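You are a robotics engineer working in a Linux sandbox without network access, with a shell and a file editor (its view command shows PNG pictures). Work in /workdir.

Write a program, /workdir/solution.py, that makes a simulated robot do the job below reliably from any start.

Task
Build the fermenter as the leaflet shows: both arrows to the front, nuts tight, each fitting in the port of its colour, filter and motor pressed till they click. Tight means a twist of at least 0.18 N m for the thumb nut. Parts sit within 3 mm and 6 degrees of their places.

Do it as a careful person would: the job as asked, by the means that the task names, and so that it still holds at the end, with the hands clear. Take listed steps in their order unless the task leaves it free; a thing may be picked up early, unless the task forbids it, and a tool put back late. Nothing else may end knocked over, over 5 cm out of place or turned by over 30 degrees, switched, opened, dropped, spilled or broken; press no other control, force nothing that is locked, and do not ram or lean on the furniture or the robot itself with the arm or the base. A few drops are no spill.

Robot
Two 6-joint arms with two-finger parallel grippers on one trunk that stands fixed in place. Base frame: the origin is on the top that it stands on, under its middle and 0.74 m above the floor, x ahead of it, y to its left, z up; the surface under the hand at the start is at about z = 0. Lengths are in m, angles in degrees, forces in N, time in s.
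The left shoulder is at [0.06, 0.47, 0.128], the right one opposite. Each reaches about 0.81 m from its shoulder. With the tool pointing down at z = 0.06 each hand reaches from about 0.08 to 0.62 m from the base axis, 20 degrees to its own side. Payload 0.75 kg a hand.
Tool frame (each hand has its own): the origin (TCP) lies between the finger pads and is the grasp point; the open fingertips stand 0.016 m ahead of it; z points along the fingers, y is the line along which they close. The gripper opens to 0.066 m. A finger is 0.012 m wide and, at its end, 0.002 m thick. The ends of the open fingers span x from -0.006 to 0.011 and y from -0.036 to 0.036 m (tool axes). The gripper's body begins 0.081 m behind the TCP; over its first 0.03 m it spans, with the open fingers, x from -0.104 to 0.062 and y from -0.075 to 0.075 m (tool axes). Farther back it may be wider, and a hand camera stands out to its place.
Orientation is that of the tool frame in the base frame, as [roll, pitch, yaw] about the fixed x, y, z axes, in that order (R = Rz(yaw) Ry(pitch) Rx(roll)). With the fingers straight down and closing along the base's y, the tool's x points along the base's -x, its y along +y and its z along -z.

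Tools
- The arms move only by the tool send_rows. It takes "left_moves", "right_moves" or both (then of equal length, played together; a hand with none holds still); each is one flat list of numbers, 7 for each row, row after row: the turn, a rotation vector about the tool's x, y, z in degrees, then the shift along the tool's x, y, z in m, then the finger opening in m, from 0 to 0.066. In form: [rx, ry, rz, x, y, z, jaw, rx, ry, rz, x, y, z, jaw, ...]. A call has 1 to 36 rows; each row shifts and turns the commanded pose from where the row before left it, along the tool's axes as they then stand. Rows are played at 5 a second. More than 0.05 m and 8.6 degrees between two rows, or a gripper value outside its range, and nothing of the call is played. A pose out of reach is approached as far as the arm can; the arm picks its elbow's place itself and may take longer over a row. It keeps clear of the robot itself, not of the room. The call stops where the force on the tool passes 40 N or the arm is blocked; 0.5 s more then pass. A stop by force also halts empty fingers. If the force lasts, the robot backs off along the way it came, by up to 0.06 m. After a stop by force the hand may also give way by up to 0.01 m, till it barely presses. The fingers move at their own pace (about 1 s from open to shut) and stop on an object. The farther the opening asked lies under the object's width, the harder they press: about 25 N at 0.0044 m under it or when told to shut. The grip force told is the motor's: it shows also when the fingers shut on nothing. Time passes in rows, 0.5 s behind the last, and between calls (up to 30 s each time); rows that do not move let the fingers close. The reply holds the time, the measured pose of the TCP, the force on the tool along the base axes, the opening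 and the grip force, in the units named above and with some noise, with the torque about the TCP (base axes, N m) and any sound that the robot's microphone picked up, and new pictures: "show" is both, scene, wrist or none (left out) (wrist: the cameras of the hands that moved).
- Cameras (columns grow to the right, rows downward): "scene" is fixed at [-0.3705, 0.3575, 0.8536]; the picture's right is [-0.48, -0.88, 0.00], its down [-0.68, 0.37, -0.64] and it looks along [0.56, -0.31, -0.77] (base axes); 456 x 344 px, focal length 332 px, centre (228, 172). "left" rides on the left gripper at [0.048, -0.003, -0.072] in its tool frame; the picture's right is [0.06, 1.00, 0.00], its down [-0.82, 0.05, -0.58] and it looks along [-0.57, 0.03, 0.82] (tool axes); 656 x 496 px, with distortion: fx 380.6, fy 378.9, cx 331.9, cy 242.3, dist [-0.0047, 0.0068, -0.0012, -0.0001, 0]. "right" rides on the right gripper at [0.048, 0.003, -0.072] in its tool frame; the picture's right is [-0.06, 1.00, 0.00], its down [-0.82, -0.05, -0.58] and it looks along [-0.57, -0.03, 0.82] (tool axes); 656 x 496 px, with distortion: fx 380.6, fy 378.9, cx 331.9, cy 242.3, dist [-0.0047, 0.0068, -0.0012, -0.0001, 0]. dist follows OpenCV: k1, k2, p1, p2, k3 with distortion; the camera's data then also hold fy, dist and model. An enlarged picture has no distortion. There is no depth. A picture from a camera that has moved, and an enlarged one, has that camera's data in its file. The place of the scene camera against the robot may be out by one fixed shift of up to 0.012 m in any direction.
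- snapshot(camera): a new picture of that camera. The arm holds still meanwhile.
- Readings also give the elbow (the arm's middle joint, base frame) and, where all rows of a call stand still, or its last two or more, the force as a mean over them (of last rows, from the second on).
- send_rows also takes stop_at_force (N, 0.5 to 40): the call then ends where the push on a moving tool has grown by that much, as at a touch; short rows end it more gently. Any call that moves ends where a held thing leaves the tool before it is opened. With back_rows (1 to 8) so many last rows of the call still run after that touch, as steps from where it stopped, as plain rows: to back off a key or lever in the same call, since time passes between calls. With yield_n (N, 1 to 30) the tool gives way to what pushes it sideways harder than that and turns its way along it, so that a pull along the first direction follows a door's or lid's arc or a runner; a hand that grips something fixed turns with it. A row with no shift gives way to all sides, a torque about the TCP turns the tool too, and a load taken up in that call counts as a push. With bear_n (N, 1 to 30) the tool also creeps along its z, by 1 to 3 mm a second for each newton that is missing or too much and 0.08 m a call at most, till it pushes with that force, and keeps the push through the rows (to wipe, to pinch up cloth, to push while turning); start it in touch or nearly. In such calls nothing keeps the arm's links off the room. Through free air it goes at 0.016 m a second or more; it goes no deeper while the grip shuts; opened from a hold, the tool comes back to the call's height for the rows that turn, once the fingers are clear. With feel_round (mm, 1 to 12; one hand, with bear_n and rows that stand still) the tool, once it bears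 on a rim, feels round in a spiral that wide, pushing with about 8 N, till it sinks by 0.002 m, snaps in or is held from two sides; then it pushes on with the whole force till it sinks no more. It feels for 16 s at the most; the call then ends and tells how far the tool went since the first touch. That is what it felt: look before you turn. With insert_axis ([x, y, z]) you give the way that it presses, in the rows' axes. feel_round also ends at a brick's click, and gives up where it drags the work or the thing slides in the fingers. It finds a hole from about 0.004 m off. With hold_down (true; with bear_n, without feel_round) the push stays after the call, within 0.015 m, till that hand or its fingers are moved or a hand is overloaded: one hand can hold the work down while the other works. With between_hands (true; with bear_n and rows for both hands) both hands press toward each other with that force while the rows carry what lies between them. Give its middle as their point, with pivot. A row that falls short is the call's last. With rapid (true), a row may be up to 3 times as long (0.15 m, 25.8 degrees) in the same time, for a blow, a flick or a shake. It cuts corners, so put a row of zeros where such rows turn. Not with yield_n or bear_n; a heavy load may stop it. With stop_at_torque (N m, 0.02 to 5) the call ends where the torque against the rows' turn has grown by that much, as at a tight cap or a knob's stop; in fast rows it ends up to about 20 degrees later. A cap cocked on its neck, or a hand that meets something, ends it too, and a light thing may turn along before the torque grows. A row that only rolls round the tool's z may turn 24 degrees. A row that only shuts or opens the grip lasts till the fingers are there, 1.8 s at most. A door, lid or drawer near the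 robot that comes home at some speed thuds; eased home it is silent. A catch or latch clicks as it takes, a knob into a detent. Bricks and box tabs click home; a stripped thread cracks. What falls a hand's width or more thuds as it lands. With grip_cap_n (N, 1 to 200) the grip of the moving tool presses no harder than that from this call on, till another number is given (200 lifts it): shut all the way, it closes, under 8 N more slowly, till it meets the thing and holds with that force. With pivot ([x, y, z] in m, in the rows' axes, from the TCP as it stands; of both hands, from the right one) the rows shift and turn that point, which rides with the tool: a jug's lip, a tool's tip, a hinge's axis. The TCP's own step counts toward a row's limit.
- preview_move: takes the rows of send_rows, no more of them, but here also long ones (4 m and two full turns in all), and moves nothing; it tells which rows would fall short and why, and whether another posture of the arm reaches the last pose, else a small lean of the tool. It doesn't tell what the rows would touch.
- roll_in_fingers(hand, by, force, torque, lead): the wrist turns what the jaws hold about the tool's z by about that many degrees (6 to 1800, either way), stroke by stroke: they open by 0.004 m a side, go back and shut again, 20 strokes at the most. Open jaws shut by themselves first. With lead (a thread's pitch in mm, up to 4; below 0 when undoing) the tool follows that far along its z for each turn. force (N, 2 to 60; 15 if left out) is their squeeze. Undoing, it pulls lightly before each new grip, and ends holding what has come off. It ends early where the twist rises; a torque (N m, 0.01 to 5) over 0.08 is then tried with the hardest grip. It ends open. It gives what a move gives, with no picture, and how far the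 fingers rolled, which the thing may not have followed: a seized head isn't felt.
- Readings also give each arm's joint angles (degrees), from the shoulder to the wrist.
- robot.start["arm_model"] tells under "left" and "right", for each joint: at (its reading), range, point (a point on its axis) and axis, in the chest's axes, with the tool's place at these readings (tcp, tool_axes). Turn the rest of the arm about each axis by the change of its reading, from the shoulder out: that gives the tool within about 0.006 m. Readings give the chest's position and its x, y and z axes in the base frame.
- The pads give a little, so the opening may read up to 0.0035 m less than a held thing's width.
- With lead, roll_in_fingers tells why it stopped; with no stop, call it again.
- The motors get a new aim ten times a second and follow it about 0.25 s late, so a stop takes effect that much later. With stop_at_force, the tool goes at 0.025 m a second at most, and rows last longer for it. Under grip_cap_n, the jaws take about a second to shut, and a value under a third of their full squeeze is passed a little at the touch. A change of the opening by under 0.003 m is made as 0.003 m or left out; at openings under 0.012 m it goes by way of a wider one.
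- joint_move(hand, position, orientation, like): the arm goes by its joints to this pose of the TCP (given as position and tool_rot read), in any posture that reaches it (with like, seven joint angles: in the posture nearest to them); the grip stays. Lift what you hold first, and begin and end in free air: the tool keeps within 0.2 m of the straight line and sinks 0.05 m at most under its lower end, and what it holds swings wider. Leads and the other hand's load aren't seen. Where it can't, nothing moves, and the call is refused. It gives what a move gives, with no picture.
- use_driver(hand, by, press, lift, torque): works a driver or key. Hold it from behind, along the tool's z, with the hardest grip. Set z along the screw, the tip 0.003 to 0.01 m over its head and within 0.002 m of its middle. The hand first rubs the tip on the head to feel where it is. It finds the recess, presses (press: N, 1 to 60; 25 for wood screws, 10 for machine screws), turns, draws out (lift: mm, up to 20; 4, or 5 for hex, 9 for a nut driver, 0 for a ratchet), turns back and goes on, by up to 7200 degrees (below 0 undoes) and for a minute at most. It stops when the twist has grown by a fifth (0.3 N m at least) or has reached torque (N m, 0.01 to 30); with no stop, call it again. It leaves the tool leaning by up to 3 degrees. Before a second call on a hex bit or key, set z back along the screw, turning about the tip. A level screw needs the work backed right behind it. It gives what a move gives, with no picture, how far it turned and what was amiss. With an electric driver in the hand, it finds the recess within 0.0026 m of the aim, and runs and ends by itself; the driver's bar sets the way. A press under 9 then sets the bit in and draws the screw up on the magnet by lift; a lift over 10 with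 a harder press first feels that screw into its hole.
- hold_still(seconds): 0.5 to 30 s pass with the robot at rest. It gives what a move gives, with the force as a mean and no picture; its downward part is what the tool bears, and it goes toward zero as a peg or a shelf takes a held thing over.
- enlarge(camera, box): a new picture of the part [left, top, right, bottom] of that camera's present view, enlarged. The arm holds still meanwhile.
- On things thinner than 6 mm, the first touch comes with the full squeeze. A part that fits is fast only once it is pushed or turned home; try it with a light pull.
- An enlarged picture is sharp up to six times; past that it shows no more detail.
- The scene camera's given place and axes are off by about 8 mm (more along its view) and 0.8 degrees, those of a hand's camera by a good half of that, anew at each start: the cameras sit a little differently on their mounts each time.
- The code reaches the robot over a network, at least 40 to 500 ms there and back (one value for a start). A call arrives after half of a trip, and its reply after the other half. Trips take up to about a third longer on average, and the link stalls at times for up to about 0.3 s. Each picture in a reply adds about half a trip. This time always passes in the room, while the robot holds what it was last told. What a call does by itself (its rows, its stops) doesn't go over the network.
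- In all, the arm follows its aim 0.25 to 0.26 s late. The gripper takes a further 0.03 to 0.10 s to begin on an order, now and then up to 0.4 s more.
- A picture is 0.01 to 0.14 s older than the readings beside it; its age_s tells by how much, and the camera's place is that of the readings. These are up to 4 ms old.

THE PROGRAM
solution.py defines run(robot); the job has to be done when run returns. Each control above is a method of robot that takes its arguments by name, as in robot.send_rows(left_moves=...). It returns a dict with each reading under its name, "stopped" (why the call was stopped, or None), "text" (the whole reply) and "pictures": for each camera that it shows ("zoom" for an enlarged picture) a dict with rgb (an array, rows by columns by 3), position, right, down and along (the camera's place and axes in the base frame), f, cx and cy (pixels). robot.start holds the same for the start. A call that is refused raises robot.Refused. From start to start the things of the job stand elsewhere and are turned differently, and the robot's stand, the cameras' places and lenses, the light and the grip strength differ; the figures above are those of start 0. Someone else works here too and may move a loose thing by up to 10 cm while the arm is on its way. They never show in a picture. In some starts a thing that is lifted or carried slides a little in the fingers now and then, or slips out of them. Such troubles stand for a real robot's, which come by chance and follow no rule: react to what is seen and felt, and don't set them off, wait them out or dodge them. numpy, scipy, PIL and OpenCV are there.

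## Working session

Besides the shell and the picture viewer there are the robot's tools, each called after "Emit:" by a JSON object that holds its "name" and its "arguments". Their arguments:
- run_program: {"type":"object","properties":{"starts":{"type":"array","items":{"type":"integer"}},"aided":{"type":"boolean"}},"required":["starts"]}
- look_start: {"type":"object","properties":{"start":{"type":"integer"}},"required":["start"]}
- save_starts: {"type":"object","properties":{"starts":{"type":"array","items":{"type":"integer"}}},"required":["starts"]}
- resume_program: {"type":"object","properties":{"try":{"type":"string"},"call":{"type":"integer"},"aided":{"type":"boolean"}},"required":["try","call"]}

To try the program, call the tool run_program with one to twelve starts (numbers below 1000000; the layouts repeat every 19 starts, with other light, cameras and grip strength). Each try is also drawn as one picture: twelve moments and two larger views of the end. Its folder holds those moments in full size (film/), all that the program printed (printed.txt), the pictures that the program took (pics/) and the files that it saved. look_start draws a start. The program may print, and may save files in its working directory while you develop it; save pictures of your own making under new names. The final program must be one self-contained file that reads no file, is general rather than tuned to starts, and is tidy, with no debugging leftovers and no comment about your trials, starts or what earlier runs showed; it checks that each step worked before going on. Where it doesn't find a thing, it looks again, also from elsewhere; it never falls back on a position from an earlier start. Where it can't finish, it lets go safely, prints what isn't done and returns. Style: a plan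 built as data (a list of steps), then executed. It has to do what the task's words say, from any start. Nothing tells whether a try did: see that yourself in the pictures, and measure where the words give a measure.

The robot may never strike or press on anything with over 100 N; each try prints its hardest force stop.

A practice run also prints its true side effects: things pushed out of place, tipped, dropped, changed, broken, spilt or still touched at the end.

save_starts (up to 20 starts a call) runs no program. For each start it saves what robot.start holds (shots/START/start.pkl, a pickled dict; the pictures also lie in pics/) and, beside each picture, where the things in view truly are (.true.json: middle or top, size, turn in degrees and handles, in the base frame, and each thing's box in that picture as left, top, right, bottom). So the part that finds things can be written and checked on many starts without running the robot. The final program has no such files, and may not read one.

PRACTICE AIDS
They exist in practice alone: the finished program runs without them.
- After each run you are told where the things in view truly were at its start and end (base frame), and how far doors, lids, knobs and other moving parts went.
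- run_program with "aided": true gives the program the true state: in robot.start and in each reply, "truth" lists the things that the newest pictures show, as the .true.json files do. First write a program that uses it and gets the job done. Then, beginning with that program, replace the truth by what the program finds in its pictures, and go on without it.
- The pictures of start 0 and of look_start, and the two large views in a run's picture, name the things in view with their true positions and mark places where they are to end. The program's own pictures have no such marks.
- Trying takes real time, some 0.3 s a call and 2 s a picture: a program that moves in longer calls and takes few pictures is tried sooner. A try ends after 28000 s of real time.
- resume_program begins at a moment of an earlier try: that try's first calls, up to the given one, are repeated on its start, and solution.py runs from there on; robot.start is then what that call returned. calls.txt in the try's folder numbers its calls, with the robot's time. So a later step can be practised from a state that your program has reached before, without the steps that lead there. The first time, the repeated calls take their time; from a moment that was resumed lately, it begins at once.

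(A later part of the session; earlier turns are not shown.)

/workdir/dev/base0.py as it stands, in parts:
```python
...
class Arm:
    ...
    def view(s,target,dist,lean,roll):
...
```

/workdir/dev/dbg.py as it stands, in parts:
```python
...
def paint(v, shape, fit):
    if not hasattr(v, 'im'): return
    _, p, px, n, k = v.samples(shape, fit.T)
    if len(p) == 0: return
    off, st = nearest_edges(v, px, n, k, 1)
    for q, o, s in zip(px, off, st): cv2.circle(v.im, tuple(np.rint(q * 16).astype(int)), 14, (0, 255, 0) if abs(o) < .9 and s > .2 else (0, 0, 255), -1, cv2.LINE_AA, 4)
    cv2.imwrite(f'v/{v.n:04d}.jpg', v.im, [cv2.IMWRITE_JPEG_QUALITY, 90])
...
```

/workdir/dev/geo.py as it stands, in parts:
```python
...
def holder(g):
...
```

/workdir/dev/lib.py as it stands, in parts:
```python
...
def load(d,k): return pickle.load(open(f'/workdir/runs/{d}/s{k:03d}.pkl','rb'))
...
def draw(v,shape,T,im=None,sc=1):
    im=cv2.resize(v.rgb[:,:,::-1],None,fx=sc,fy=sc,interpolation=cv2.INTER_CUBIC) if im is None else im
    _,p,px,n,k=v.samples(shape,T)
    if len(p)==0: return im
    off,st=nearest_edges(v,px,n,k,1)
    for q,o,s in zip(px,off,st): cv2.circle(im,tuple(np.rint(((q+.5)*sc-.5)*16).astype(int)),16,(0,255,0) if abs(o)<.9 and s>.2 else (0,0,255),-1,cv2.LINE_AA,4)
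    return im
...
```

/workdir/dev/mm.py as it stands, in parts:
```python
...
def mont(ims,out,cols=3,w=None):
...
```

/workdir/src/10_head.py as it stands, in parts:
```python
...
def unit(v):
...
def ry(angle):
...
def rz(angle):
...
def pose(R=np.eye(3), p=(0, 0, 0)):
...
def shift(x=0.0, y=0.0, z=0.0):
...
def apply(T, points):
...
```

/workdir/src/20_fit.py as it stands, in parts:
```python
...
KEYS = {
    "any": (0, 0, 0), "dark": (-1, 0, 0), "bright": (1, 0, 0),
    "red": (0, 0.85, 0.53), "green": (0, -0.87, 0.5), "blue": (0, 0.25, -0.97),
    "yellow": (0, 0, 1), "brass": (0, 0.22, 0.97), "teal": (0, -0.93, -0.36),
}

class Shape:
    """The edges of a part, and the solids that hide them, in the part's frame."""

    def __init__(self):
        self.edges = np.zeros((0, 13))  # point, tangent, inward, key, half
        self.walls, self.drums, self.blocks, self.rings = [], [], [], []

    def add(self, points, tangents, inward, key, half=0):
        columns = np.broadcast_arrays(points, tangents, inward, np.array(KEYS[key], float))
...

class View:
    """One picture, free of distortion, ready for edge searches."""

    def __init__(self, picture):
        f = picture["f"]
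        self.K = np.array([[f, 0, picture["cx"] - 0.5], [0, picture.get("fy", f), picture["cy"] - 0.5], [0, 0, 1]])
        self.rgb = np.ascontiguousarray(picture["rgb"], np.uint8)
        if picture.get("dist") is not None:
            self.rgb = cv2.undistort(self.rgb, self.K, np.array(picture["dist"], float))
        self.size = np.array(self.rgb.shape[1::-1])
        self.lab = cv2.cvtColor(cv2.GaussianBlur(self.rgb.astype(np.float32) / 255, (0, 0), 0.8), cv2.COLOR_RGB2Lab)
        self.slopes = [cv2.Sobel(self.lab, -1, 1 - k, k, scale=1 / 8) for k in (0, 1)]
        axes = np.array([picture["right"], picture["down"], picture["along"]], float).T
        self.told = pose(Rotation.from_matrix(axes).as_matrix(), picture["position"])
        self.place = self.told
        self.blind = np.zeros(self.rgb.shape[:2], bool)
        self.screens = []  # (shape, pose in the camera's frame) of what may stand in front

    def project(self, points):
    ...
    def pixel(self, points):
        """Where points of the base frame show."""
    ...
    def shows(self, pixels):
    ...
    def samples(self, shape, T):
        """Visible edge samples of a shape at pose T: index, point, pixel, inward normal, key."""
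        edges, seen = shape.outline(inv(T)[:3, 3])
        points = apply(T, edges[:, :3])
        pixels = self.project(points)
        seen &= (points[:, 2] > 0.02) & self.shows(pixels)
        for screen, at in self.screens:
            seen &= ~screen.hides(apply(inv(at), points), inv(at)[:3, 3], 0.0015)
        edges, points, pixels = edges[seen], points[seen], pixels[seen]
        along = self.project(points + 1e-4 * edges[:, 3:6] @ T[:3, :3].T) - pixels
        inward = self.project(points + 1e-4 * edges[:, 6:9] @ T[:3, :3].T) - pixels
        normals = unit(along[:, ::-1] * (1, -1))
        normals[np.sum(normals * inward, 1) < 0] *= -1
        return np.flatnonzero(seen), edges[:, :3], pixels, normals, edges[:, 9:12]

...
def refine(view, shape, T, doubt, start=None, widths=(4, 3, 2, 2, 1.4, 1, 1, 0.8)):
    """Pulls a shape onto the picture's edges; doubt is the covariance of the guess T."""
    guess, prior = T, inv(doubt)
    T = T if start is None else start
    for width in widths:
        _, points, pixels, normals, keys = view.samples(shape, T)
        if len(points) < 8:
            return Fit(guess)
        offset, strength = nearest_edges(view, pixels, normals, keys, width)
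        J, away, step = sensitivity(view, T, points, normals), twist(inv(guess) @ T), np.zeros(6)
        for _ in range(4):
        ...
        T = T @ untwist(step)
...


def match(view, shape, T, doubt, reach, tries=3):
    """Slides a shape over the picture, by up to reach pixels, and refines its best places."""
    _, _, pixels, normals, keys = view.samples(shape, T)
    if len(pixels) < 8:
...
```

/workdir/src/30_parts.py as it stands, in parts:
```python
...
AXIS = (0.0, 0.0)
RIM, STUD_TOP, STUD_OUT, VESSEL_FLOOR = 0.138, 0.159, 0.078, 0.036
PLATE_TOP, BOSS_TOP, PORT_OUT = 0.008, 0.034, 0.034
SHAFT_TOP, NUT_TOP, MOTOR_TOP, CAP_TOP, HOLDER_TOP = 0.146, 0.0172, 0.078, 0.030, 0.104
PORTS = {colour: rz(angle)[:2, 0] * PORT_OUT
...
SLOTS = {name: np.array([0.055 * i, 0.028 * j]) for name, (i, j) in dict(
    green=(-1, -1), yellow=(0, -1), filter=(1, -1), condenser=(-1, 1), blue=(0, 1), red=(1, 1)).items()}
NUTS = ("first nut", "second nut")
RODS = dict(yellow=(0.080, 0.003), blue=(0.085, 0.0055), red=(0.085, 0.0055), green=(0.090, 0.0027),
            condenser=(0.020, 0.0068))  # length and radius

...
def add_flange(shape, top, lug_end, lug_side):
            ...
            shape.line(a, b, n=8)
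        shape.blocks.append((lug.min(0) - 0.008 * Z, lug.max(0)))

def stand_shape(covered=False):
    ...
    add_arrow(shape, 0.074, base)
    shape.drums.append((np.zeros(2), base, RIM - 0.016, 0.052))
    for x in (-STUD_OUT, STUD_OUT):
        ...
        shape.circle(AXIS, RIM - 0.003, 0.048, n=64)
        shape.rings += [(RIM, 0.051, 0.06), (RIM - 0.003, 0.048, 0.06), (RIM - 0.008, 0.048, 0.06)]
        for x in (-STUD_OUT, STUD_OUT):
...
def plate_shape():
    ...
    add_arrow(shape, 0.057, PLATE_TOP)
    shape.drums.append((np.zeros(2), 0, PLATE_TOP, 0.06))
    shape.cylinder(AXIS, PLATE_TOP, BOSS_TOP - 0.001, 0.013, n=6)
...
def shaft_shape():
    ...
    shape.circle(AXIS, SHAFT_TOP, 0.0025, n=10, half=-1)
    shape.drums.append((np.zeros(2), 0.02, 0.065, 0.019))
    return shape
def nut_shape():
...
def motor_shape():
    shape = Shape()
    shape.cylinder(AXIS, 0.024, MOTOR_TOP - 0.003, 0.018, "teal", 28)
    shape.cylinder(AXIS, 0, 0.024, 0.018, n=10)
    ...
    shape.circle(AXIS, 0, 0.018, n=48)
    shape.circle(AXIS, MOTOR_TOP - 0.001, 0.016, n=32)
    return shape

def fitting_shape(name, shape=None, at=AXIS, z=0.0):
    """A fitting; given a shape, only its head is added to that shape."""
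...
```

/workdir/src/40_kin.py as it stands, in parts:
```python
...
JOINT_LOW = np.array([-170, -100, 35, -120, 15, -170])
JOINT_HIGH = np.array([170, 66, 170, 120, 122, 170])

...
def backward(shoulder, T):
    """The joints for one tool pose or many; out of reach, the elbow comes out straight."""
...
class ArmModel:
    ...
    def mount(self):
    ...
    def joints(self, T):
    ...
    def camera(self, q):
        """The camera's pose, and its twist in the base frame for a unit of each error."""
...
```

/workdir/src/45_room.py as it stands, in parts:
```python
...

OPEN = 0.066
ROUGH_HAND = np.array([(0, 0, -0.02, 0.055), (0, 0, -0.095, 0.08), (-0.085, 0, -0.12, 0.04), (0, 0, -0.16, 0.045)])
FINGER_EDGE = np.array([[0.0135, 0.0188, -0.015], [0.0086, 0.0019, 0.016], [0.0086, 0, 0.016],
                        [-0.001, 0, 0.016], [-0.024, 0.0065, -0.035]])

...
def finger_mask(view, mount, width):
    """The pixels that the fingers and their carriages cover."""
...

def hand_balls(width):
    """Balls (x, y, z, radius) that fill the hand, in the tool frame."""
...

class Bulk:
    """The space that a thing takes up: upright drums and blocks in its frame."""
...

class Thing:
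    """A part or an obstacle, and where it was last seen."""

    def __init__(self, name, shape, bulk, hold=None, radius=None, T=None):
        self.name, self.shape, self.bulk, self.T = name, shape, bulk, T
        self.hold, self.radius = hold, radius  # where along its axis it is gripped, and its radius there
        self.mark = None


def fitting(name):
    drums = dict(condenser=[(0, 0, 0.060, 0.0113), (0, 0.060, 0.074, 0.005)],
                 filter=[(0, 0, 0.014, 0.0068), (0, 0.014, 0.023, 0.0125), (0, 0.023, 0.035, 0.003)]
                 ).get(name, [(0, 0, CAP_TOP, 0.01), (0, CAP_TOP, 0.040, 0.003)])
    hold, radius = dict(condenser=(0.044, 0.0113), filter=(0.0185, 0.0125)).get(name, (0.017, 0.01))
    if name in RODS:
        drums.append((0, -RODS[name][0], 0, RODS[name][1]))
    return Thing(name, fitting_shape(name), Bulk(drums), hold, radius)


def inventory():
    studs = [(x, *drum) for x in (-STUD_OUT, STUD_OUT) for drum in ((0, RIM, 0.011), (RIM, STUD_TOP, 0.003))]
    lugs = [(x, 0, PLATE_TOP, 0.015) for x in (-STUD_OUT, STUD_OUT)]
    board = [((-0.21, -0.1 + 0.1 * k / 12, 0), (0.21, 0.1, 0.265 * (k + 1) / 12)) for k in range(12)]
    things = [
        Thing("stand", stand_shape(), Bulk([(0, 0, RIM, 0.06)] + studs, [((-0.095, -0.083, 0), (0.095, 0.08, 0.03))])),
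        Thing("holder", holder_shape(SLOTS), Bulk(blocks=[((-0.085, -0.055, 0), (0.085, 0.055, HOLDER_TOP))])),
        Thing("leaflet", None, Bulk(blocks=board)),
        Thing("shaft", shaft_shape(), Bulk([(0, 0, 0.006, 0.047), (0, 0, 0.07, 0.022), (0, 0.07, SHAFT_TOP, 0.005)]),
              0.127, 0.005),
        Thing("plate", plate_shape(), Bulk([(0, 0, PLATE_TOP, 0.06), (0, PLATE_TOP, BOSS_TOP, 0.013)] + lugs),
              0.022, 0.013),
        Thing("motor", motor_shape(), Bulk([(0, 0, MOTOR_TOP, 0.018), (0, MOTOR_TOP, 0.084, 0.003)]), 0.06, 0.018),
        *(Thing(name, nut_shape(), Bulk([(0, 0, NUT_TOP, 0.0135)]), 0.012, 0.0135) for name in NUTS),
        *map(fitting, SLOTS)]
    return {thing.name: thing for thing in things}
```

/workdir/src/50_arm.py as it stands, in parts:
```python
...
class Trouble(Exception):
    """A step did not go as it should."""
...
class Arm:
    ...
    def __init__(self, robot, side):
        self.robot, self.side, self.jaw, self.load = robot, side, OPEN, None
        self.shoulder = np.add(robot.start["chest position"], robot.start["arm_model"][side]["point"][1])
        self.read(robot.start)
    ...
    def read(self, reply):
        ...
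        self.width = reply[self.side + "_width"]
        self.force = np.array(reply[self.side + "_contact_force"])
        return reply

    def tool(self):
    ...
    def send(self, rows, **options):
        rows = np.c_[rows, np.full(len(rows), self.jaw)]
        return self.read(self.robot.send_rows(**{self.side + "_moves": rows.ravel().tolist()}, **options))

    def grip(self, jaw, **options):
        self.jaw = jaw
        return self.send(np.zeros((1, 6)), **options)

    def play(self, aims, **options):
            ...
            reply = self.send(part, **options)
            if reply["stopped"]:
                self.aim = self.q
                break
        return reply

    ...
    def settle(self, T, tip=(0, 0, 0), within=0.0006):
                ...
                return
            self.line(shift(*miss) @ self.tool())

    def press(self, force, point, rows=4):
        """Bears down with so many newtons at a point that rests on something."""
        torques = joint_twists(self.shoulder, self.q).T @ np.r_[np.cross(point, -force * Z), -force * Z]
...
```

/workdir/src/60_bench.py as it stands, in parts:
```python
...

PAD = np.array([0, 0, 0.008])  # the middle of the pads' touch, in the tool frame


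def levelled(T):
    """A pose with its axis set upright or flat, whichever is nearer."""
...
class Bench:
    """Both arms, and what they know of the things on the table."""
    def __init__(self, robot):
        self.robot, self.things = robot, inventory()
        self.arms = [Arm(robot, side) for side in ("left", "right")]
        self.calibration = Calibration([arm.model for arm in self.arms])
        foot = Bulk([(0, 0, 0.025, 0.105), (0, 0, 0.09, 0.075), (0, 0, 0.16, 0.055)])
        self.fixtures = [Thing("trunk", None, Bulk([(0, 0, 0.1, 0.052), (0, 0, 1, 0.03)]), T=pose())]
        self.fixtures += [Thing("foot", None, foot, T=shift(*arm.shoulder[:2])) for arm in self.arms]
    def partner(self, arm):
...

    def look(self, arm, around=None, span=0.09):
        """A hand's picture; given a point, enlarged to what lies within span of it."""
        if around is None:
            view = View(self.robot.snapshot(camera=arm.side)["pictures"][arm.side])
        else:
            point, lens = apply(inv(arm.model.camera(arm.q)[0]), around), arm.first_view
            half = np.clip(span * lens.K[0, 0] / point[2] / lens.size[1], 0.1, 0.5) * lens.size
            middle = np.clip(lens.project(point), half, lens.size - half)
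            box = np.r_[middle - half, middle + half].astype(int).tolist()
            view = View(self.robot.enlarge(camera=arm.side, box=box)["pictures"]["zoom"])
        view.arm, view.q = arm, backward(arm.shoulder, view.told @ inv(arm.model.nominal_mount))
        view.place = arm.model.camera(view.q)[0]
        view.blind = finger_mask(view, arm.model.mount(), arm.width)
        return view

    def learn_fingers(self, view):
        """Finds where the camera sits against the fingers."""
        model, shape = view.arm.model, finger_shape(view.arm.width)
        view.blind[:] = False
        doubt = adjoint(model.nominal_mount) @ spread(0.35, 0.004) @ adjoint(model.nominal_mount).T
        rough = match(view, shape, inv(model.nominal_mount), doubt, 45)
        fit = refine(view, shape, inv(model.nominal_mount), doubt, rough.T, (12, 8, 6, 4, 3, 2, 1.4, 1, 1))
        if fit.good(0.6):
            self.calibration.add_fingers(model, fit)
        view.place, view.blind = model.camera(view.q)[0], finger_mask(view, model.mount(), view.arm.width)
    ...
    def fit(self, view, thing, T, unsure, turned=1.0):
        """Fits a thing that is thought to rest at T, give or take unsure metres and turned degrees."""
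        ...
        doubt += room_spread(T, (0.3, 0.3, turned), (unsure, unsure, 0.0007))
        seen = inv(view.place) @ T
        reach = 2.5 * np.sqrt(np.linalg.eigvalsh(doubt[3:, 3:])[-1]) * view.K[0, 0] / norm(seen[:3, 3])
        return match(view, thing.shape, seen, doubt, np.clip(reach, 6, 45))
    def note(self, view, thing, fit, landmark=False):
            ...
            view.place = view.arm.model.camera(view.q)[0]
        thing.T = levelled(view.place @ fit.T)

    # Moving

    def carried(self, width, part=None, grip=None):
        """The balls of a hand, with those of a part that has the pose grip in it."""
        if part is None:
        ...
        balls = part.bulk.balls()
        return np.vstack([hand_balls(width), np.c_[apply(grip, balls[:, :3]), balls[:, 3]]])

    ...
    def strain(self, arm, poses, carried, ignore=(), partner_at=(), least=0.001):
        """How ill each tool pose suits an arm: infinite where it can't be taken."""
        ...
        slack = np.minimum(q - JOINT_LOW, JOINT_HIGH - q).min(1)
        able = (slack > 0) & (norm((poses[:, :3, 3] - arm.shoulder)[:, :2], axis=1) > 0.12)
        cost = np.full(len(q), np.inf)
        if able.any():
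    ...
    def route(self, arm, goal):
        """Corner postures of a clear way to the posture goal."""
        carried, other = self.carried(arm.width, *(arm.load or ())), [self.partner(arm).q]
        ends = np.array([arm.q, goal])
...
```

```bash
cd /workdir && ls runs/014_start14; cut -c1-200 runs/014_start14/log.txt | tail -42; grep -n "torque" runs/014_start14/calls.log | grep stop_at | tail -3 | cut -c1-420; cut -c1-220 runs/012_start14/log.txt | grep -v "fit\|hand"
```

```text
calls.log
calls.txt
film
film.png
log.txt
pics
printed.txt
solution.py
state_nut.pkl
state_snug.pkl
v
120 roll 30 q5=29.2 tip[-0.2 -0.7  5.8] ax[ 0.9 -0.6] yaw35.5 F[ 0.8 -1.4  6.1] w0.026 [0.28, 0.43, 0.04] 32.0 None
121 roll 60 q5=60.1 tip[-0.  -0.1  5.5] ax[ 0.2 -1.8] yaw4.7 F[ 2.1 -5.9 10.4] w0.026 [0.41, 0.39, 0.06] 32.0 None
122 roll 90 q5=90.0 tip[0.4 0.2 5.3] ax[-0.9 -2.6] yaw-25.3 F[ 2.3 -5.9  9.5] w0.026 [0.41, 0.27, 0.05] 31.8 None
123 roll 120 q5=120.1 tip[0.9 0.1 5.1] ax[-2.3 -2.7] yaw-55.4 F[ 2.2 -8.3 10.2] w0.026 [0.27, 0.18, 0.05] 31.5 None
124 roll 150 q5=149.9 tip[ 1.2 -0.2  5. ] ax[-3.5 -2.1] yaw-85.2 F[ 1.4 -4.7  3.7] w0.026 [0.2, 0.07, 0.01] 31.7 None
126 roll -150 q5=-149.1 tip[-0.5 -0.7  1.9] ax[-3.7  0.2] yaw-146.3 F[-1.   5.7 -0.6] w0.0361 [-0.19, -0.18, -0.04] 0.2 None
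128 roll 150 q5=149.3 tip[ 0.1 -1.2  1. ] ax[-3.1 -1.9] yaw-84.6 F[-0.7  6.5  0.1] w0.0246 [-0.29, 0.1, 0.05] 8.4 None
130 roll -150 q5=-149.6 tip[-0.6 -1.3  0.9] ax[-3.7  0.4] yaw-145.8 F[ 0.8 -0.1  0.6] w0.0356 [-0.08, -0.07, 0.0] 0.0 None
132 roll 150 q5=149.7 tip[ 0.4 -1.   0.7] ax[-2.9 -1.9] yaw-85.0 F[-0.9  3.3  0.2] w0.026 [-0.15, -0.09, 0.04] 8.5 None
133   hand second nut 47/54 [-0.4 -2.   0.   1.2 -0.1 -3.1] p[168.8  27.6 150.4] ax[-0.3  1.7] yaw-175.9 [([0.038, 0.314, 0.009], -43.0, 0, [0.0, 0.017]), ([0.168, 0.028, 0.158], 124.0, 0, [0.15, 0.16
135 roll -150 q5=-149.5 tip[ 0.2 -0.8  3.1] ax[-1.5  0.4] yaw-145.8 F[ 2.  -6.5  3.4] w0.0361 [0.24, 0.05, -0.03] 0.0 None
137 roll 150 q5=149.5 tip[-0.3 -1.7  2.1] ax[-1.3  0. ] yaw-85.0 F[-0.4  0.6  1.7] w0.0246 [-0.3, 0.05, 0.04] 9.5 None
139 roll -150 q5=-149.6 tip[-0.  -1.   1.2] ax[-1.2  0.4] yaw-145.8 F[ 1.1  0.7 -1.3] w0.0356 [-0.17, 0.03, -0.01] 0.2 None
141 roll 150 q5=149.5 tip[ 1.1 -0.   1.2] ax[-1.8 -0. ] yaw-84.8 F[  2.8 -12.6   6.7] w0.0246 [0.3, 0.07, 0.0] 8.8 None
142   hand second nut 46/53 [-0.2  0.1  0.  -0.3  0.1 -1. ] p[168.7  27.8 148.9] ax[-0.1  1.8] yaw-175.5 [([0.038, 0.314, 0.009], -43.0, 0, [0.0, 0.017]), ([0.168, 0.028, 0.157], -111.0, 0, [0.148, 0.
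144 roll -150 q5=-149.0 tip[-0.4 -1.1  2.4] ax[-1.3  0.7] yaw-146.3 F[ 2.3 -6.1  3. ] w0.0356 [0.2, 0.18, 0.0] 0.1 None
146 roll 150 q5=149.5 tip[ 0.6 -0.8  2. ] ax[-1.9 -0. ] yaw-84.9 F[ 0.8 -1.4 -0.3] w0.026 [-0.13, -0.09, 0.03] 9.2 None
148 roll -150 q5=-149.7 tip[-0.6 -0.5  2.4] ax[-1.2  0.7] yaw-145.6 F[ 0.8 -5.7  2.3] w0.0361 [0.2, 0.1, 0.01] 0.1 None
150 roll 150 q5=149.4 tip[ 0.1 -1.2  2.5] ax[-1.8  0.1] yaw-84.8 F[ 1.  -2.5 -0.4] w0.0246 [-0.26, -0.02, 0.03] 9.0 None
151   hand second nut 45/52 [-0.1  0.4 -0.   1.2 -0.   1.5] p[168.7  27.6 147.5] ax[-0.3  2. ] yaw-175.5 [([0.038, 0.314, 0.009], -43.0, 0, [0.0, 0.017]), ([0.168, 0.028, 0.155], 23.0, 0, [0.147, 0.16
153 roll -150 q5=-149.5 tip[ 0.6 -1.7  1.1] ax[-1.6  0.9] yaw-145.9 F[ 1.3 -3.4  0.5] w0.0356 [0.02, 0.09, -0.01] 0.1 None
155 roll 150 q5=130.9 tip[1.9 2.6 1.2] ax[-2.4 -0.8] yaw-66.1 F[ 0.6 -1.4 -0.2] w0.0255 [0.05, 0.1, -0.03] 10.5 stopped in row 14 (left hand): the torque grew by the amount asked; the commanded pose i
156   hand second nut 44/55 [-0.2 -0.   0.  -2.4  0.4  0.1] p[169.4  27.5 147.4] ax[-0.7  2.4] yaw-156.7 [([0.038, 0.314, 0.009], -43.0, 0, [0.0, 0.017]), ([0.168, 0.028, 0.154], 96.0, 0, [0.146, 0.16
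156 STATE snug
158 roll -60 q5=-59.7 tip[-0.8  1.8  1. ] ax[-0.1  0.5] yaw124.5 F[-1.3  6.2 -1.1] w0.0364 [-0.09, 0.01, -0.01] 0.0 None
160 roll -58 q5=-59.4 tip[0.2 1.1 1.4] ax[-0.2  0.5] yaw124.1 F[-0.2 -0.5  1. ] w0.0241 [0.34, -0.01, 0.18] 32.2 None
161 roll -57 q5=-57.6 tip[0.2 1.  1.4] ax[-0.2  0.5] yaw122.3 F[-1.9  1.  -0.5] w0.0241 [0.28, -0.06, 0.19] 31.9 None
162 roll -56 q5=-55.7 tip[0.3 0.9 1.4] ax[-0.2  0.4] yaw120.4 F[-0.8  0.8  0. ] w0.0241 [0.19, -0.02, 0.21] 32.1 None
163 roll -54 q5=-53.8 tip[0.4 1.  1.4] ax[-0.2  0.3] yaw118.4 F[-0.2 -1.7 -0.1] w0.0241 [0.23, -0.08, 0.23] 32.4 None
164 roll -52 q5=-51.7 tip[0.4 1.  1.4] ax[-0.2  0.3] yaw116.4 F[-0.9 -1.7 -0.1] w0.0241 [0.31, -0.07, 0.22] 32.0 None
165 roll -50 q5=-50.1 tip[0.5 0.9 1.4] ax[-0.1  0.3] yaw114.7 F[-0.3 -1.  -1.1] w0.0241 [0.21, -0.03, 0.29] 32.1 None
166 roll -48 q5=-48.2 tip[0.5 0.9 1.4] ax[-0.2  0.4] yaw112.9 F[-0.4 -0.2  0.3] w0.0241 [0.03, -0.08, 0.35] 32.0 None
167 roll -46 q5=-46.1 tip[0.5 0.7 1.4] ax[-0.2  0.4] yaw110.8 F[-0.3  1.1  0.3] w0.0241 [-0.06, -0.14, 0.32] 31.1 None
168 roll -44 q5=-44.5 tip[0.6 0.7 1.3] ax[-0.2  0.4] yaw109.2 F[-0.9  0.1 -0.1] w0.0241 [0.04, -0.15, 0.38] 32.2 None
169   hand second nut 42/52 [ 0.3  0.8 -0.   2.1 -0.3  1.4] p[167.6  28.4 146.3] ax[ 1.2 -0. ] yaw18.1 [([0.038, 0.314, 0.009], -43.0, 0, [0.0, 0.017]), ([0.168, 0.028, 0.154], 83.0, 0, [0.146, 0.163]
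173   fit second nut 63/82 p[167.6  29.  146.4] ax[ 0. -0.] yaw18.6 d [ 0.1  0.3 -0. ] [([0.038, 0.314, 0.009], -43.0, 0, [0.0, 0.017]), ([0.168, 0.028, 0.154], 82.0, 0, [0.146, 0.163])]
173 STATE nut
27:146 send_rows {'left_moves': 14, 'stop_at_torque': 0.1} {'position': [0.1702, 0.0333, 0.1681], 'tool_rot': [178.8, 0.6, -44.6], 'contact_force': [0.8, -1.4, -0.3], 'torque': [-0.13, -0.09, 0.03], 'width': 0.026, 'grasp_force': 9.2} None ["left joints allow a turn about the tool's z of: [20.0, -320.0]"]
31:150 send_rows {'left_moves': 14, 'stop_at_torque': 0.1} {'position': [0.1698, 0.0338, 0.1686], 'tool_rot': [178.8, 0.8, -44.5], 'contact_force': [1.0, -2.5, -0.4], 'torque': [-0.26, -0.02, 0.03], 'width': 0.0246, 'grasp_force': 9.0} None ["left joints allow a turn about the tool's z of: [20.0, -320.0]"]
36:155 send_rows {'left_moves': 14, 'stop_at_torque': 0.1} {'position': [0.1723, 0.0326, 0.1687], 'tool_rot': [178.9, 0.7, -25.8], 'contact_force': [0.6, -1.4, -0.2], 'torque': [0.05, 0.1, -0.03], 'width': 0.0255, 'grasp_force': 10.5} stopped in row 14 (left hand): the torque grew by the amount asked; the commanded pose is now the measured one ["left joints allow a turn about the tool's z of: [40.0, -300.0]", 'stoppe
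20 plan shaft 5.21 left (20, np.int64(300), np.int64(10))
30 closed 0.0092
31 lifted 0.0092
48 hover tip[  0.8   0.7 109.7] ax[-0.3 -0.3] yaw69.8 F[  4.3 -15.2   6.4] w0.0092
49 low 94 tip[ 1.1 -1.1 88.9] ax[0.1 0.1] yaw69.7 F[  5.2 -19.9   6.1] w0.0092 None
50 low 60 tip[-0.1 -1.2 55.1] ax[0.6 0.2] yaw69.6 F[  3.9 -18.3   4.1] w0.0092 None
51 low 15 tip[-0.8 -0.4 10.9] ax[0.5 0.2] yaw69.8 F[  4.  -17.4   1.4] w0.0092 None
52 low 5 tip[0.8 0.2 3.9] ax[0.1 0. ] yaw69.9 F[  3.6 -14.1   1.8] w0.0092 None
53 low 0 tip[2.  0.3 2.7] ax[-0.4 -0.1] yaw69.9 F[  3.  -12.2   5.6] w0.0092 None
54 low -5 tip[5.  0.2 2.5] ax[-1.3 -0.1] yaw69.9 F[ 1.  -5.1 12.1] w0.0092 None
58 STATE shaft
58 plan plate 5.54 left (10, np.int64(0), np.int64(0))
67 closed 0.0255
68 lifted 0.0255
85 hover tip[-0.5  0.4 47.2] ax[-0.4 -0. ] yaw0.1 F[ -1.4   7.4 -10.2] w0.0255
85 STATE plh
86 low 35 tip[ 0.3  0.2 41.4] ax[-0.3 -0. ] yaw0.2 F[-0.5  1.3 -3.5] w0.0255 None
87 low 25 tip[ 1.5 -0.3 26.5] ax[-0.1  0.1] yaw0.3 F[  6.3 -22.4   1.6] w0.0255 None
88 low 15 tip[ 0.6 -0.4 16.8] ax[-0.1  0.1] yaw0.2 F[  5.  -22.4   2.7] w0.0255 None
89 low 5 tip[ 1.  -0.1  5.9] ax[-0.2  0.1] yaw0.0 F[  4.7 -21.1   1.1] w0.0255 None
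90 low 0 tip[0.9 0.3 4.2] ax[-0.1  0. ] yaw0.0 F[  4.3 -16.7  -0.2] w0.0255 None
91 low -5 tip[0.8 0.2 0.9] ax[-0.2 -0.1] yaw0.1 F[  4.8 -19.1   2.4] w0.0255 None
95 STATE plate
```

```bash
cd /workdir && cp -r src src_old1 && python - <<'EOF'
import re
s=open('src/20_fit.py').read()
a=s.index('class Shape:'); b=s.index('class View:')
new='''class Solid:
    """Upright drums (x, y, low, high, radius), blocks (two corners) and flat rings (z, inner, outer)."""

    def __init__(self, drums=(), blocks=(), rings=()):
        self.drums, self.blocks, self.rings = list(drums), list(blocks), list(rings)

    def hides(self, points, eye, margin):
        """Which points lie behind or in the solid, grown by margin."""
        ray = eye - points
        ray[np.abs(ray) < 1e-9] = 1e-9
        hidden = np.zeros(len(points), bool)
        for *at, low, high, radius in self.drums:
            ends = (np.array([[low - margin], [high + margin]]) - points[:, 2]) / ray[:, 2]
            first, last = np.maximum(ends.min(0), 0), np.minimum(ends.max(0), 1)
            off = points[:, :2] - at
            nearest = np.clip(-np.sum(off * ray[:, :2], 1) / np.sum(ray[:, :2] ** 2, 1), first, last)
            hidden |= (first < last) & (norm(off + nearest[:, None] * ray[:, :2], axis=1) < radius + margin)
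        for low, high in self.blocks:
            ends = (np.array([np.subtract(low, margin), np.add(high, margin)])[:, None] - points) / ray
            hidden |= np.maximum(ends.min(0).max(1), 0) < np.minimum(ends.max(0).min(1), 1)
        for z, inner, outer in self.rings:
            t = (z - points[:, 2]) / ray[:, 2]
            r = norm(points[:, :2] + t[:, None] * ray[:, :2], axis=1)
            hidden |= (t > 1e-3) & (t < 1) & (r > inner - margin) & (r < outer + margin)
        return hidden

    def distance(self, points):
        gaps = [np.stack([np.hypot(points[..., 0] - x, points[..., 1] - y) - radius,
                          np.abs(points[..., 2] - (low + high) / 2) - (high - low) / 2], -1)
                for x, y, low, high, radius in self.drums]
        gaps += [np.maximum(low - points, points - high) for low, high in self.blocks]
        return np.min([norm(np.maximum(gap, 0), axis=-1) + np.minimum(gap.max(-1), 0) for gap in gaps], axis=0)

    def balls(self):
        """Balls (x, y, z, radius) that fill the drums."""
        balls = []
        for x, y, low, high, radius in self.drums:
            size = min(radius, (high - low) / 2)
            for z in np.linspace(low + size, high - size, 1 + int(np.ceil((high - low - 2 * size) / 0.012))):
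                for a in np.linspace(0, 2 * np.pi, 1 + int(np.ceil(12 * (1 - size / radius))), endpoint=False):
                    balls.append((x + (radius - size) * np.cos(a), y + (radius - size) * np.sin(a), z, size))
        return np.array(balls)


class Shape:
    """The edges of a part, and the solid that hides some of them, in the part's frame."""

    def __init__(self):
        self.edges = np.zeros((0, 13))  # point, tangent, inward, key, half
        self.walls, self.solid = [], Solid()

    def add(self, points, tangents, inward, key, half=0):
        columns = np.broadcast_arrays(points, tangents, inward, np.array(KEYS[key], float))
        self.edges = np.vstack([self.edges, np.c_[np.hstack(columns), np.full(len(points), half)]])

    def circle(self, at, z, radius, key="any", n=32, half=0, arc=(0, 360)):
        """A level circle; half is 1 for only its near side, -1 for only its far side."""
        a = np.radians(arc[0] + (arc[1] - arc[0]) * (np.arange(n) + 0.5) / n)
        out = np.c_[np.cos(a), np.sin(a), 0 * a]
        self.add(np.r_[at, z] + radius * out, np.cross(Z, out), -out, key, half)

    def line(self, a, b, key="any", n=10):
        """A straight edge; seen from above, its keyed face lies on its left."""
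        a, b = np.array(a, float), np.array(b, float)
        along = unit(b - a)
        self.add(a + np.outer((np.arange(n) + 0.5) / n, b - a), along, np.cross(Z, along), key)

    def cylinder(self, at, low, high, radius, key="any", n=10):
        """An upright solid cylinder, with n samples on either outline of its wall."""
        self.walls.append((np.array(at, float), low, high, radius, key, n))
        self.solid.drums.append((*at, low, high, radius))

    def outline(self, eye):
        """The edge samples that a camera at eye can see."""
        rows = [self.edges]
        for at, low, high, radius, key, n in self.walls:
            to_eye = eye[:2] - at
            opening = np.arccos(min(1.0, radius / max(norm(to_eye), 1e-9)))
            for side in (-1, 1):
                a = np.arctan2(to_eye[1], to_eye[0]) + side * opening
                out = np.array([np.cos(a), np.sin(a), 0])
                row = np.tile(np.r_[np.r_[at, 0] + radius * out, Z, -out, KEYS[key], 0], (n, 1))
                row[:, 2] = low + (high - low) * (np.arange(n) + 0.5) / max(n, 1)
                rows.append(row)
        edges = np.vstack(rows)
        facing = -np.sum((eye - edges[:, :3]) * edges[:, 6:9], axis=1)
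        return edges[(facing * edges[:, 12] >= 0) & ~self.solid.hides(edges[:, :3], eye, -0.0003)]


'''
s=s[:a]+new+s[b:]
s=s.replace('''        self.screens = []  # (shape, pose in the camera's frame) of what may stand in front''','''        self.screens = []  # (solid, pose in the camera's frame) of what may stand in front''')
s=s.replace('''        """Visible edge samples of a shape at pose T: index, point, pixel, inward normal, key."""
        edges, seen = shape.outline(inv(T)[:3, 3])
''','''        """Visible edge samples of a shape at pose T: point, pixel, inward normal, key."""
        edges = shape.outline(inv(T)[:3, 3])
''')
s=s.replace("        seen &= (points[:, 2] > 0.02) & self.shows(pixels)","        seen = (points[:, 2] > 0.02) & self.shows(pixels)")
s=s.replace("return np.flatnonzero(seen), edges[:, :3], pixels","return edges[:, :3], pixels")
s=s.replace("_, points, pixels, normals, keys = view.samples","points, pixels, normals, keys = view.samples")
s=s.replace("_, _, pixels, normals, keys = view.samples","_, pixels, normals, keys = view.samples")
open('src/20_fit.py','w').write(s)

s=open('src/30_parts.py').read()
s=s.replace('''RODS = dict(yellow=(0.080, 0.003), blue=(0.085, 0.0055), red=(0.085, 0.0055), green=(0.090, 0.0027),
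            condenser=(0.020, 0.0068))''','''RODS = dict(yellow=(0.080, 0.003), blue=(0.085, 0.006), red=(0.085, 0.006), green=(0.090, 0.003),
            condenser=(0.020, 0.006))''')
s=s.replace("0.146, 0.0172, 0.078, 0.030, 0.104","0.146, 0.0172, 0.077, 0.030, 0.104")
s=s.replace("shape.blocks.append","shape.solid.blocks.append").replace("shape.rings +=","shape.solid.rings +=")
s=s.replace("shape.drums.append((np.zeros(2), base, RIM - 0.016, 0.052))","shape.cylinder(AXIS, base, RIM - 0.016, 0.052, n=0)")
s=s.replace("shape.drums.append((np.zeros(2), 0, PLATE_TOP, 0.06))","shape.cylinder(AXIS, 0, PLATE_TOP, 0.06, n=0)")
s=s.replace("shape.drums.append((np.zeros(2), 0.02, 0.065, 0.019))","shape.cylinder(AXIS, 0.02, 0.065, 0.019, n=0)")
s=s.replace('''    shape.cylinder(AXIS, 0.024, MOTOR_TOP - 0.003, 0.018, "teal", 28)''','''    shape.cylinder(AXIS, 0.024, MOTOR_TOP - 0.004, 0.018, "teal", 28)''').replace("shape.circle(AXIS, MOTOR_TOP - 0.001, 0.016, n=32)","shape.circle(AXIS, MOTOR_TOP, 0.016, n=32)")
a=s.index('def fitting_shape'); 
s=s[:a]+'''def add_head(shape, name, at=AXIS, z=0.0):
    """What shows of a fitting above the plate or the holder."""
    if name == "condenser":
        shape.cylinder(at, z, z + 0.058, 0.0114, "dark", 20)
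        shape.circle(at, z, 0.0114, "dark", 36, half=1)
        shape.circle(at, z + 0.058, 0.0114, "dark", 20, half=-1)
        shape.cylinder(at, z, z + 0.074, 0.005, n=0)
    elif name == "filter":
        shape.cylinder(at, z, z + 0.014, 0.007, n=5)
        shape.circle(at, z, 0.007, n=20, half=1)
        shape.cylinder(at, z + 0.014, z + FILTER_TOP, 0.0125, n=4)
        shape.circle(at, z + 0.014, 0.0125, n=32, half=1)
        shape.circle(at, z + FILTER_TOP, 0.0125, "bright", 44)
        shape.cylinder(at, z, z + 0.035, 0.003, n=0)
    else:
        shape.cylinder(at, z, z + CAP_TOP - 0.001, 0.0099, name, 12)
        shape.circle(at, z + 0.0003, 0.0099, name, 32, half=1)
        shape.circle(at, z + CAP_TOP - 0.001, 0.0099, name, 32, half=-1)
        shape.cylinder(at, z, z + 0.040, 0.0035, n=0)
    return shape


def fitting_shape(name):
    shape = add_head(Shape(), name)
    if name in RODS:
        length, radius = RODS[name]
        shape.cylinder(AXIS, 0.004 - length, 0, radius, n=int(length / 0.003))
        shape.circle(AXIS, -length, radius - 0.002, n=12, half=1)
    return shape


def holder_shape(stock):
    shape = Shape()
    corners = np.array([[-1, -1, 0], [1, -1, 0], [1, 1, 0], [-1, 1, 0]]) * (0.085, 0.055, 0) + HOLDER_TOP * Z
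    for k in range(4):
        shape.line(corners[k - 1], corners[k], n=28)
    for name in stock:
        add_head(shape, name, SLOTS[name], HOLDER_TOP)
    return shape


'''
s=s.replace("SHAFT_TOP, NUT_TOP, MOTOR_TOP, CAP_TOP, HOLDER_TOP = 0.146, 0.0172, 0.077, 0.030, 0.104","SHAFT_TOP, NUT_TOP, MOTOR_TOP, CAP_TOP, FILTER_TOP, HOLDER_TOP = 0.146, 0.0172, 0.077, 0.030, 0.0227, 0.104")
open('src/30_parts.py','w').write(s)

s=open('src/45_room.py').read()
a=s.index('class Bulk:')
s=s[:a]+'''class Thing:
    """A part or an obstacle, and where it was last seen."""

    def __init__(self, name, shape, bulk, hold=0.0, radius=0.0, T=None):
        self.name, self.shape, self.bulk, self.T = name, shape, bulk, T
        self.hold, self.radius = hold, radius  # where along its axis it is gripped, and its radius there
        heights = [z for drum in bulk.drums for z in drum[2:4]] + [end[2] for block in bulk.blocks for end in block]
        self.tip, self.top = min(heights), max(heights)
        self.mark, self.built = None, False

    def grips(self):
        """Tool poses in the part's frame, for each tilt against its axis and each spin about it."""
        return np.array([[pose(rz(spin) @ ry(180 - tilt), self.hold * Z) @ shift(*-PAD) for spin in SPINS]
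                         for tilt in TILTS])


def turned(*drums):
    """A solid of drums (low, high, radius) on one axis."""
    return Solid([(*AXIS, *drum) for drum in drums])


def fitting(name):
    drums = dict(condenser=[(0, 0.060, 0.0114), (0.060, 0.074, 0.005)],
                 filter=[(0, 0.014, 0.007), (0.014, FILTER_TOP, 0.0125), (FILTER_TOP, 0.035, 0.003)]
                 ).get(name, [(0, CAP_TOP, 0.01), (CAP_TOP, 0.040, 0.003)])
    hold, radius = dict(condenser=(0.044, 0.0114), filter=(0.0155, 0.0125)).get(name, (0.016, 0.01))
    if name in RODS:
        drums.append((-RODS[name][0], 0, RODS[name][1]))
    return Thing(name, fitting_shape(name), turned(*drums), hold, radius)


def inventory():
    stand, plate = turned((0, RIM, 0.06)), turned((0, PLATE_TOP, 0.06), (PLATE_TOP, BOSS_TOP, 0.013))
    stand.blocks.append(((-0.095, -0.083, 0), (0.095, 0.08, 0.03)))
    for x in (-STUD_OUT, STUD_OUT):
        stand.drums += [(x, 0, 0, RIM, 0.011), (x, 0, RIM, STUD_TOP, 0.003)]
        plate.drums.append((x, 0, 0, PLATE_TOP, 0.015))
    board = [((-0.21, -0.1 + 0.1 * k / 12, 0), (0.21, 0.1, 0.265 * (k + 1) / 12)) for k in range(12)]
    things = [
        Thing("stand", stand_shape(), stand),
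        Thing("holder", holder_shape(SLOTS), Solid(blocks=[((-0.085, -0.055, 0), (0.085, 0.055, HOLDER_TOP))])),
        Thing("leaflet", None, Solid(blocks=board)),
        Thing("shaft", shaft_shape(), turned((0, 0.006, 0.047), (0, 0.07, 0.022), (0.07, SHAFT_TOP, 0.005)), 0.12, 0.005),
        Thing("plate", plate_shape(), plate, 0.021, 0.013),
        Thing("motor", motor_shape(), turned((0, MOTOR_TOP, 0.018), (MOTOR_TOP, 0.083, 0.006)), 0.058, 0.018),
        *(Thing(name, nut_shape(), turned((0, NUT_TOP, 0.0135)), 0.013, 0.0135) for name in NUTS),
        *map(fitting, SLOTS)]
    return {thing.name: thing for thing in things}


'''
s=s.replace('''OPEN = 0.066
''','''OPEN = 0.066
PAD = np.array([0, 0, 0.008])  # the middle of the pads' touch, in the tool frame
TILTS, SPINS = np.arange(-70, 71, 10), np.arange(0, 360, 10)
''')
s=s.replace('''def hand_balls(width):''','''def hand_solid(width):
    """The hand as it blocks the other camera's view, in the tool frame."""
    blocks = [((-0.045, -0.075, -0.2), (0.065, 0.075, -0.075))]
    for low, high, back, front, thick in ((-0.006, 0.0115, 0.005, 0.016, 0.006), (-0.015, 0.017, -0.015, 0.005, 0.019),
                                          (-0.029, 0.026, -0.08, -0.015, 0.028)):
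        for y in (width / 2, -width / 2 - thick):
            blocks.append(((low, y, back), (high, y + thick, front)))
    return Solid(blocks=blocks)


def hand_balls(width):''')
open('src/45_room.py','w').write(s)

s=open('src/60_bench.py').read()
s=s.replace('''PAD = np.array([0, 0, 0.008])  # the middle of the pads' touch, in the tool frame

''','')
s=s.replace("foot = Bulk([(0, 0, 0.025, 0.105), (0, 0, 0.09, 0.075), (0, 0, 0.16, 0.055)])","foot = turned((0, 0.025, 0.105), (0, 0.09, 0.075), (0, 0.16, 0.055))")
s=s.replace("Bulk([(0, 0, 0.1, 0.052), (0, 0, 1, 0.03)])","turned((0, 0.1, 0.052), (0, 1, 0.03))")
open('src/60_bench.py','w').write(s)
EOF
sed -i 's/_, p, px, n, k = v.samples/p, px, n, k = v.samples/' dev/dbg.py; sed -i 's/_,p,px,n,k=v.samples/p,px,n,k=v.samples/' dev/lib.py
cat > /tmp/t1.py <<'EOF'
exec(open('/workdir/dev/lib.py').read())
st=pickle.load(open('/workdir/shots/14/start.pkl','rb'))
b=Bench(types.SimpleNamespace(start=st)); arm=b.arms[0]
for lean in (15,0,-15,-30):
    out=[]
    for roll in (0,90,165):
        for r in np.arange(0.08,0.3,0.003):
            T=pose(rz(-60)@ry(180-lean)@rz(roll),(*(arm.shoulder+rz(-60)@(r,0,0))[:2],0.02))
            if np.isfinite(b.strain(arm,T[None],hand_balls(0.04))[0]): out.append(round(r,3)); break
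    print(lean,out, arm.model.joints(T).round())
EOF
python /tmp/t1.py
```

```text
15 [np.float64(0.164), np.float64(0.215)] [-60. -19. 156.   0.  28. 165.]
0 [np.float64(0.14), np.float64(0.137), np.float64(0.176)] [-60. -18. 153.   0.  45. 165.]
-15 [np.float64(0.122), np.float64(0.143)] [-60. -13. 150.   0.  58. 165.]
-30 [np.float64(0.122)] [-60.  22. 108.  -0.  80. 165.]
```

```bash
cd /workdir && sed -i 's/JOINT_HIGH = np.array(\[170, 66, 170, 120, 122, 170\])/JOINT_HIGH = np.array([170, 66, 158, 120, 122, 170])/' src/40_kin.py && python - <<'EOF'
s=open('src/50_arm.py').read()
s=s.replace('''        self.robot, self.side, self.jaw, self.load = robot, side, OPEN, None
''','''        self.robot, self.side, self.jaw, self.heard = robot, side, OPEN, ""
        self.part, self.held = None, None  # the part in the fingers, and its pose in the tool frame
''')
s=s.replace('''        self.force = np.array(reply[self.side + "_contact_force"])
''','''        self.torque = np.array(reply[self.side + "_torque"])
        self.heard += str(reply.get("heard") or "")
''')
s=s.replace('''        return self.read(self.robot.send_rows(**{self.side + "_moves": rows.ravel().tolist()}, **options))

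    def grip(self, jaw, **options):
        self.jaw = jaw
        return self.send(np.zeros((1, 6)), **options)
''','''        reply = self.read(self.robot.send_rows(**{self.side + "_moves": rows.ravel().tolist()}, **options))
        if reply["stopped"]:
            self.aim = self.q
        if self.part and self.width < 0.6 * self.part.radius:
            lost, self.part = self.part, None
            raise Trouble(f"the {lost.name} slipped from the fingers")
        return reply

    def grip(self, jaw, **options):
        self.jaw = min(jaw, OPEN)
        return self.send(np.zeros((1, 6)), **options)

    def roll(self, angle, **options):
        """Turns the tool about its own axis."""
        count = int(np.ceil(abs(angle) / 23 + 1e-6))
        self.aim = self.aim + (0, 0, 0, 0, 0, angle)
        return self.send(np.outer([1] * count + [0], (0, 0, angle / count, 0, 0, 0)), **options)
''')
s=s.replace('''            if reply["stopped"]:
                self.aim = self.q
                break
''','''            if reply["stopped"]:
                break
''')
s=s.replace('''            self.line(shift(*miss) @ self.tool())
''','''            self.line(shift(*miss) @ self.tool())
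        if norm(apply(T, tip) - apply(self.tool(), tip)) > 0.006:
            raise Trouble(f"the {self.side} arm does not get where it should")
''')
open('src/50_arm.py','w').write(s)

s=open('src/60_bench.py').read()
a=s.index('    def look(self'); b=s.index('    def learn_fingers')
s=s[:a]+'''    def look(self, arm, around=None, span=0.09):
        """A hand's picture; given a point, enlarged to what lies within span of it."""
        if around is None:
            view = View(self.robot.snapshot(camera=arm.side)["pictures"][arm.side])
        else:
            point, lens = apply(inv(arm.model.camera(arm.q)[0]), around), arm.first_view
            half = np.clip(span * lens.K[0, 0] / point[2] / lens.size[1], 0.1, 0.5) * lens.size
            middle = np.clip(lens.project(point), half, lens.size - half)
            box = np.r_[middle - half, middle + half].astype(int).tolist()
            view = View(self.robot.enlarge(camera=arm.side, box=box)["pictures"]["zoom"])
        view.arm, view.q = arm, backward(arm.shoulder, view.told @ inv(arm.model.nominal_mount))
        view.place = arm.model.camera(view.q)[0]
        view.blind = finger_mask(view, arm.model.mount(), arm.width)
        return view

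    def screen(self, view, *seen):
        """Tells a view of all that may hide the things to be seen."""
        other = self.partner(view.arm)
        solids = [(thing.bulk, thing.T) for thing in self.things.values() if thing not in seen and thing.T is not None]
        solids += [(arm.part.bulk, arm.tool() @ arm.held) for arm in self.arms if arm.part and arm.part not in seen]
        solids.append((hand_solid(other.width), other.tool()))
        view.screens = [(solid, inv(view.place) @ T) for solid, T in solids]

'''+s[b:]
s=s.replace('''        seen = inv(view.place) @ T
        reach =''','''        self.screen(view, thing, *self.stock * (thing.name == "holder"))
        seen = inv(view.place) @ T
        reach =''')
s=s.replace('''        thing.T = levelled(view.place @ fit.T)
''','''        thing.T = levelled(view.place @ fit.T)
        if thing.name == "holder":
            for part in self.stock:
                part.T = thing.T @ shift(*SLOTS[part.name], HOLDER_TOP)
''')
s=s.replace('''        self.robot, self.things = robot, inventory()
''','''        self.robot, self.things = robot, inventory()
        self.stock = [self.things[name] for name in SLOTS]  # the fittings that are still in the holder
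''')
s=s.replace('''        able = (slack > 0) & (norm((poses[:, :3, 3] - arm.shoulder)[:, :2], axis=1) > 0.12)
''','''        tips, body = (norm((poses @ (0, 0, z, 1))[:, :2] - arm.shoulder[:2], axis=1) for z in (0, -0.093))
        able = (slack > 0) & (tips > 0.128) & (body > 0.138 + 0.06 * np.minimum(np.abs(q[:, 5]) / 90, 1))
''')
s=s.replace("self.carried(arm.width, *(arm.load or ()))","self.carried(max(arm.width, arm.jaw), arm.part, arm.held)")
s=s.replace('''    def carried(self, width, part=None, grip=None):
        """The balls of a hand, with those of a part that has the pose grip in it."""''','''    def carried(self, width, part, held):
        """The balls of a hand, with those of a part that has the pose held in it."""''').replace("apply(grip, balls[:, :3])","apply(held, balls[:, :3])")
open('src/60_bench.py','w').write(s)
EOF
grep -n "snapshot\|enlarge" runs/018_start14/calls.log | head -3 | cut -c1-400; grep -n "snap" runs/018_start14/calls.log | grep -v snapshot | cut -c1-600
cat > /tmp/t2.py <<'EOF'
exec(open('/workdir/dev/lib.py').read())
import json
st=pickle.load(open('/workdir/shots/14/start.pkl','rb'))
b=Bench(types.SimpleNamespace(start=st))
xs,ys=np.meshgrid(np.arange(-0.1,0.56,0.005),np.arange(-0.56,0.56,0.005),indexing='ij')
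ims=[]
for r,z,lean,azs in ((0.25,0.32,-8,(14,41,68,95)),(0.2,0.33,-8,(15,45,75,100)),(0.2,0.32,-15,(15,45,75,100)),(0.3,0.33,-10,(5,30,55,80))):
    cnt=np.zeros(xs.shape)
    for arm in b.arms:
        v=arm.first_view; v.blind=finger_mask(v,arm.model.mount(),OPEN)
        for az in azs:
            a=-az*np.sign(arm.shoulder[1])
            T=pose(rz(a)@ry(180-lean),(*(arm.shoulder+rz(a)@(r,0,0))[:2],z))
            if arm.side=='left': print(arm.model.joints(T).round(), b.strain(arm,T[None],hand_balls(OPEN)))
            v.place=T@arm.model.mount()
            P=np.stack([xs,ys,0*xs],-1); cnt+=v.shows(v.pixel(P))&(apply(inv(v.place),P)[...,2]>0)&(norm(P-v.place[:3,3],axis=-1)<0.6)
    im=cv2.applyColorMap((cnt*50).clip(0,255).astype(np.uint8),cv2.COLORMAP_VIRIDIS)
    for k in range(19):
        for t in json.load(open(glob.glob(f'/workdir/shots/{k}/pics/*scene.true.json')[0])):
            c=t.get('centre'); cv2.circle(im,(int((c[1]+.56)/.005),int((c[0]+.1)/.005)),1,(0,0,255),-1)
    ims.append(cv2.resize(im[::-1,::-1],None,fx=3,fy=3))
mont(ims,'/workdir/out/m.png',2,660)
EOF
python /tmp/t2.py
```

```text
4:334 snapshot {'camera': 'right'} {} None ['taken']
11:341 snapshot {'camera': 'right'} {} None ['taken']
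13:343 snapshot {'camera': 'right'} {} None ['taken']
26:356 send_rows {'right_moves': 5} {'position': [0.1698, -0.0473, 0.2248], 'tool_rot': [177.6, -40.3, 168.3], 'contact_force': [2.7, 4.5, 22.8], 'torque': [-0.15, 0.21, 0.16], 'width': 0.035, 'grasp_force': 31.8} None ['heard: snap']
[-14. -13.  87.  -0. 114.  -0.] [0.85853515]
[-41. -13.  87.  -0. 114.  -0.] [0.85853515]
[-68. -13.  87.   0. 114.  -0.] [0.85853515]
[-95. -13.  87.   0. 114.  -0.] [0.85853515]Traceback (most recent call last):
  File "/tmp/t2.py", line 20, in <module>
    c=t.get('centre'); cv2.circle(im,(int((c[1]+.56)/.005),int((c[0]+.1)/.005)),1,(0,0,255),-1)
      ^^^^^
AttributeError: 'str' object has no attribute 'get'
```

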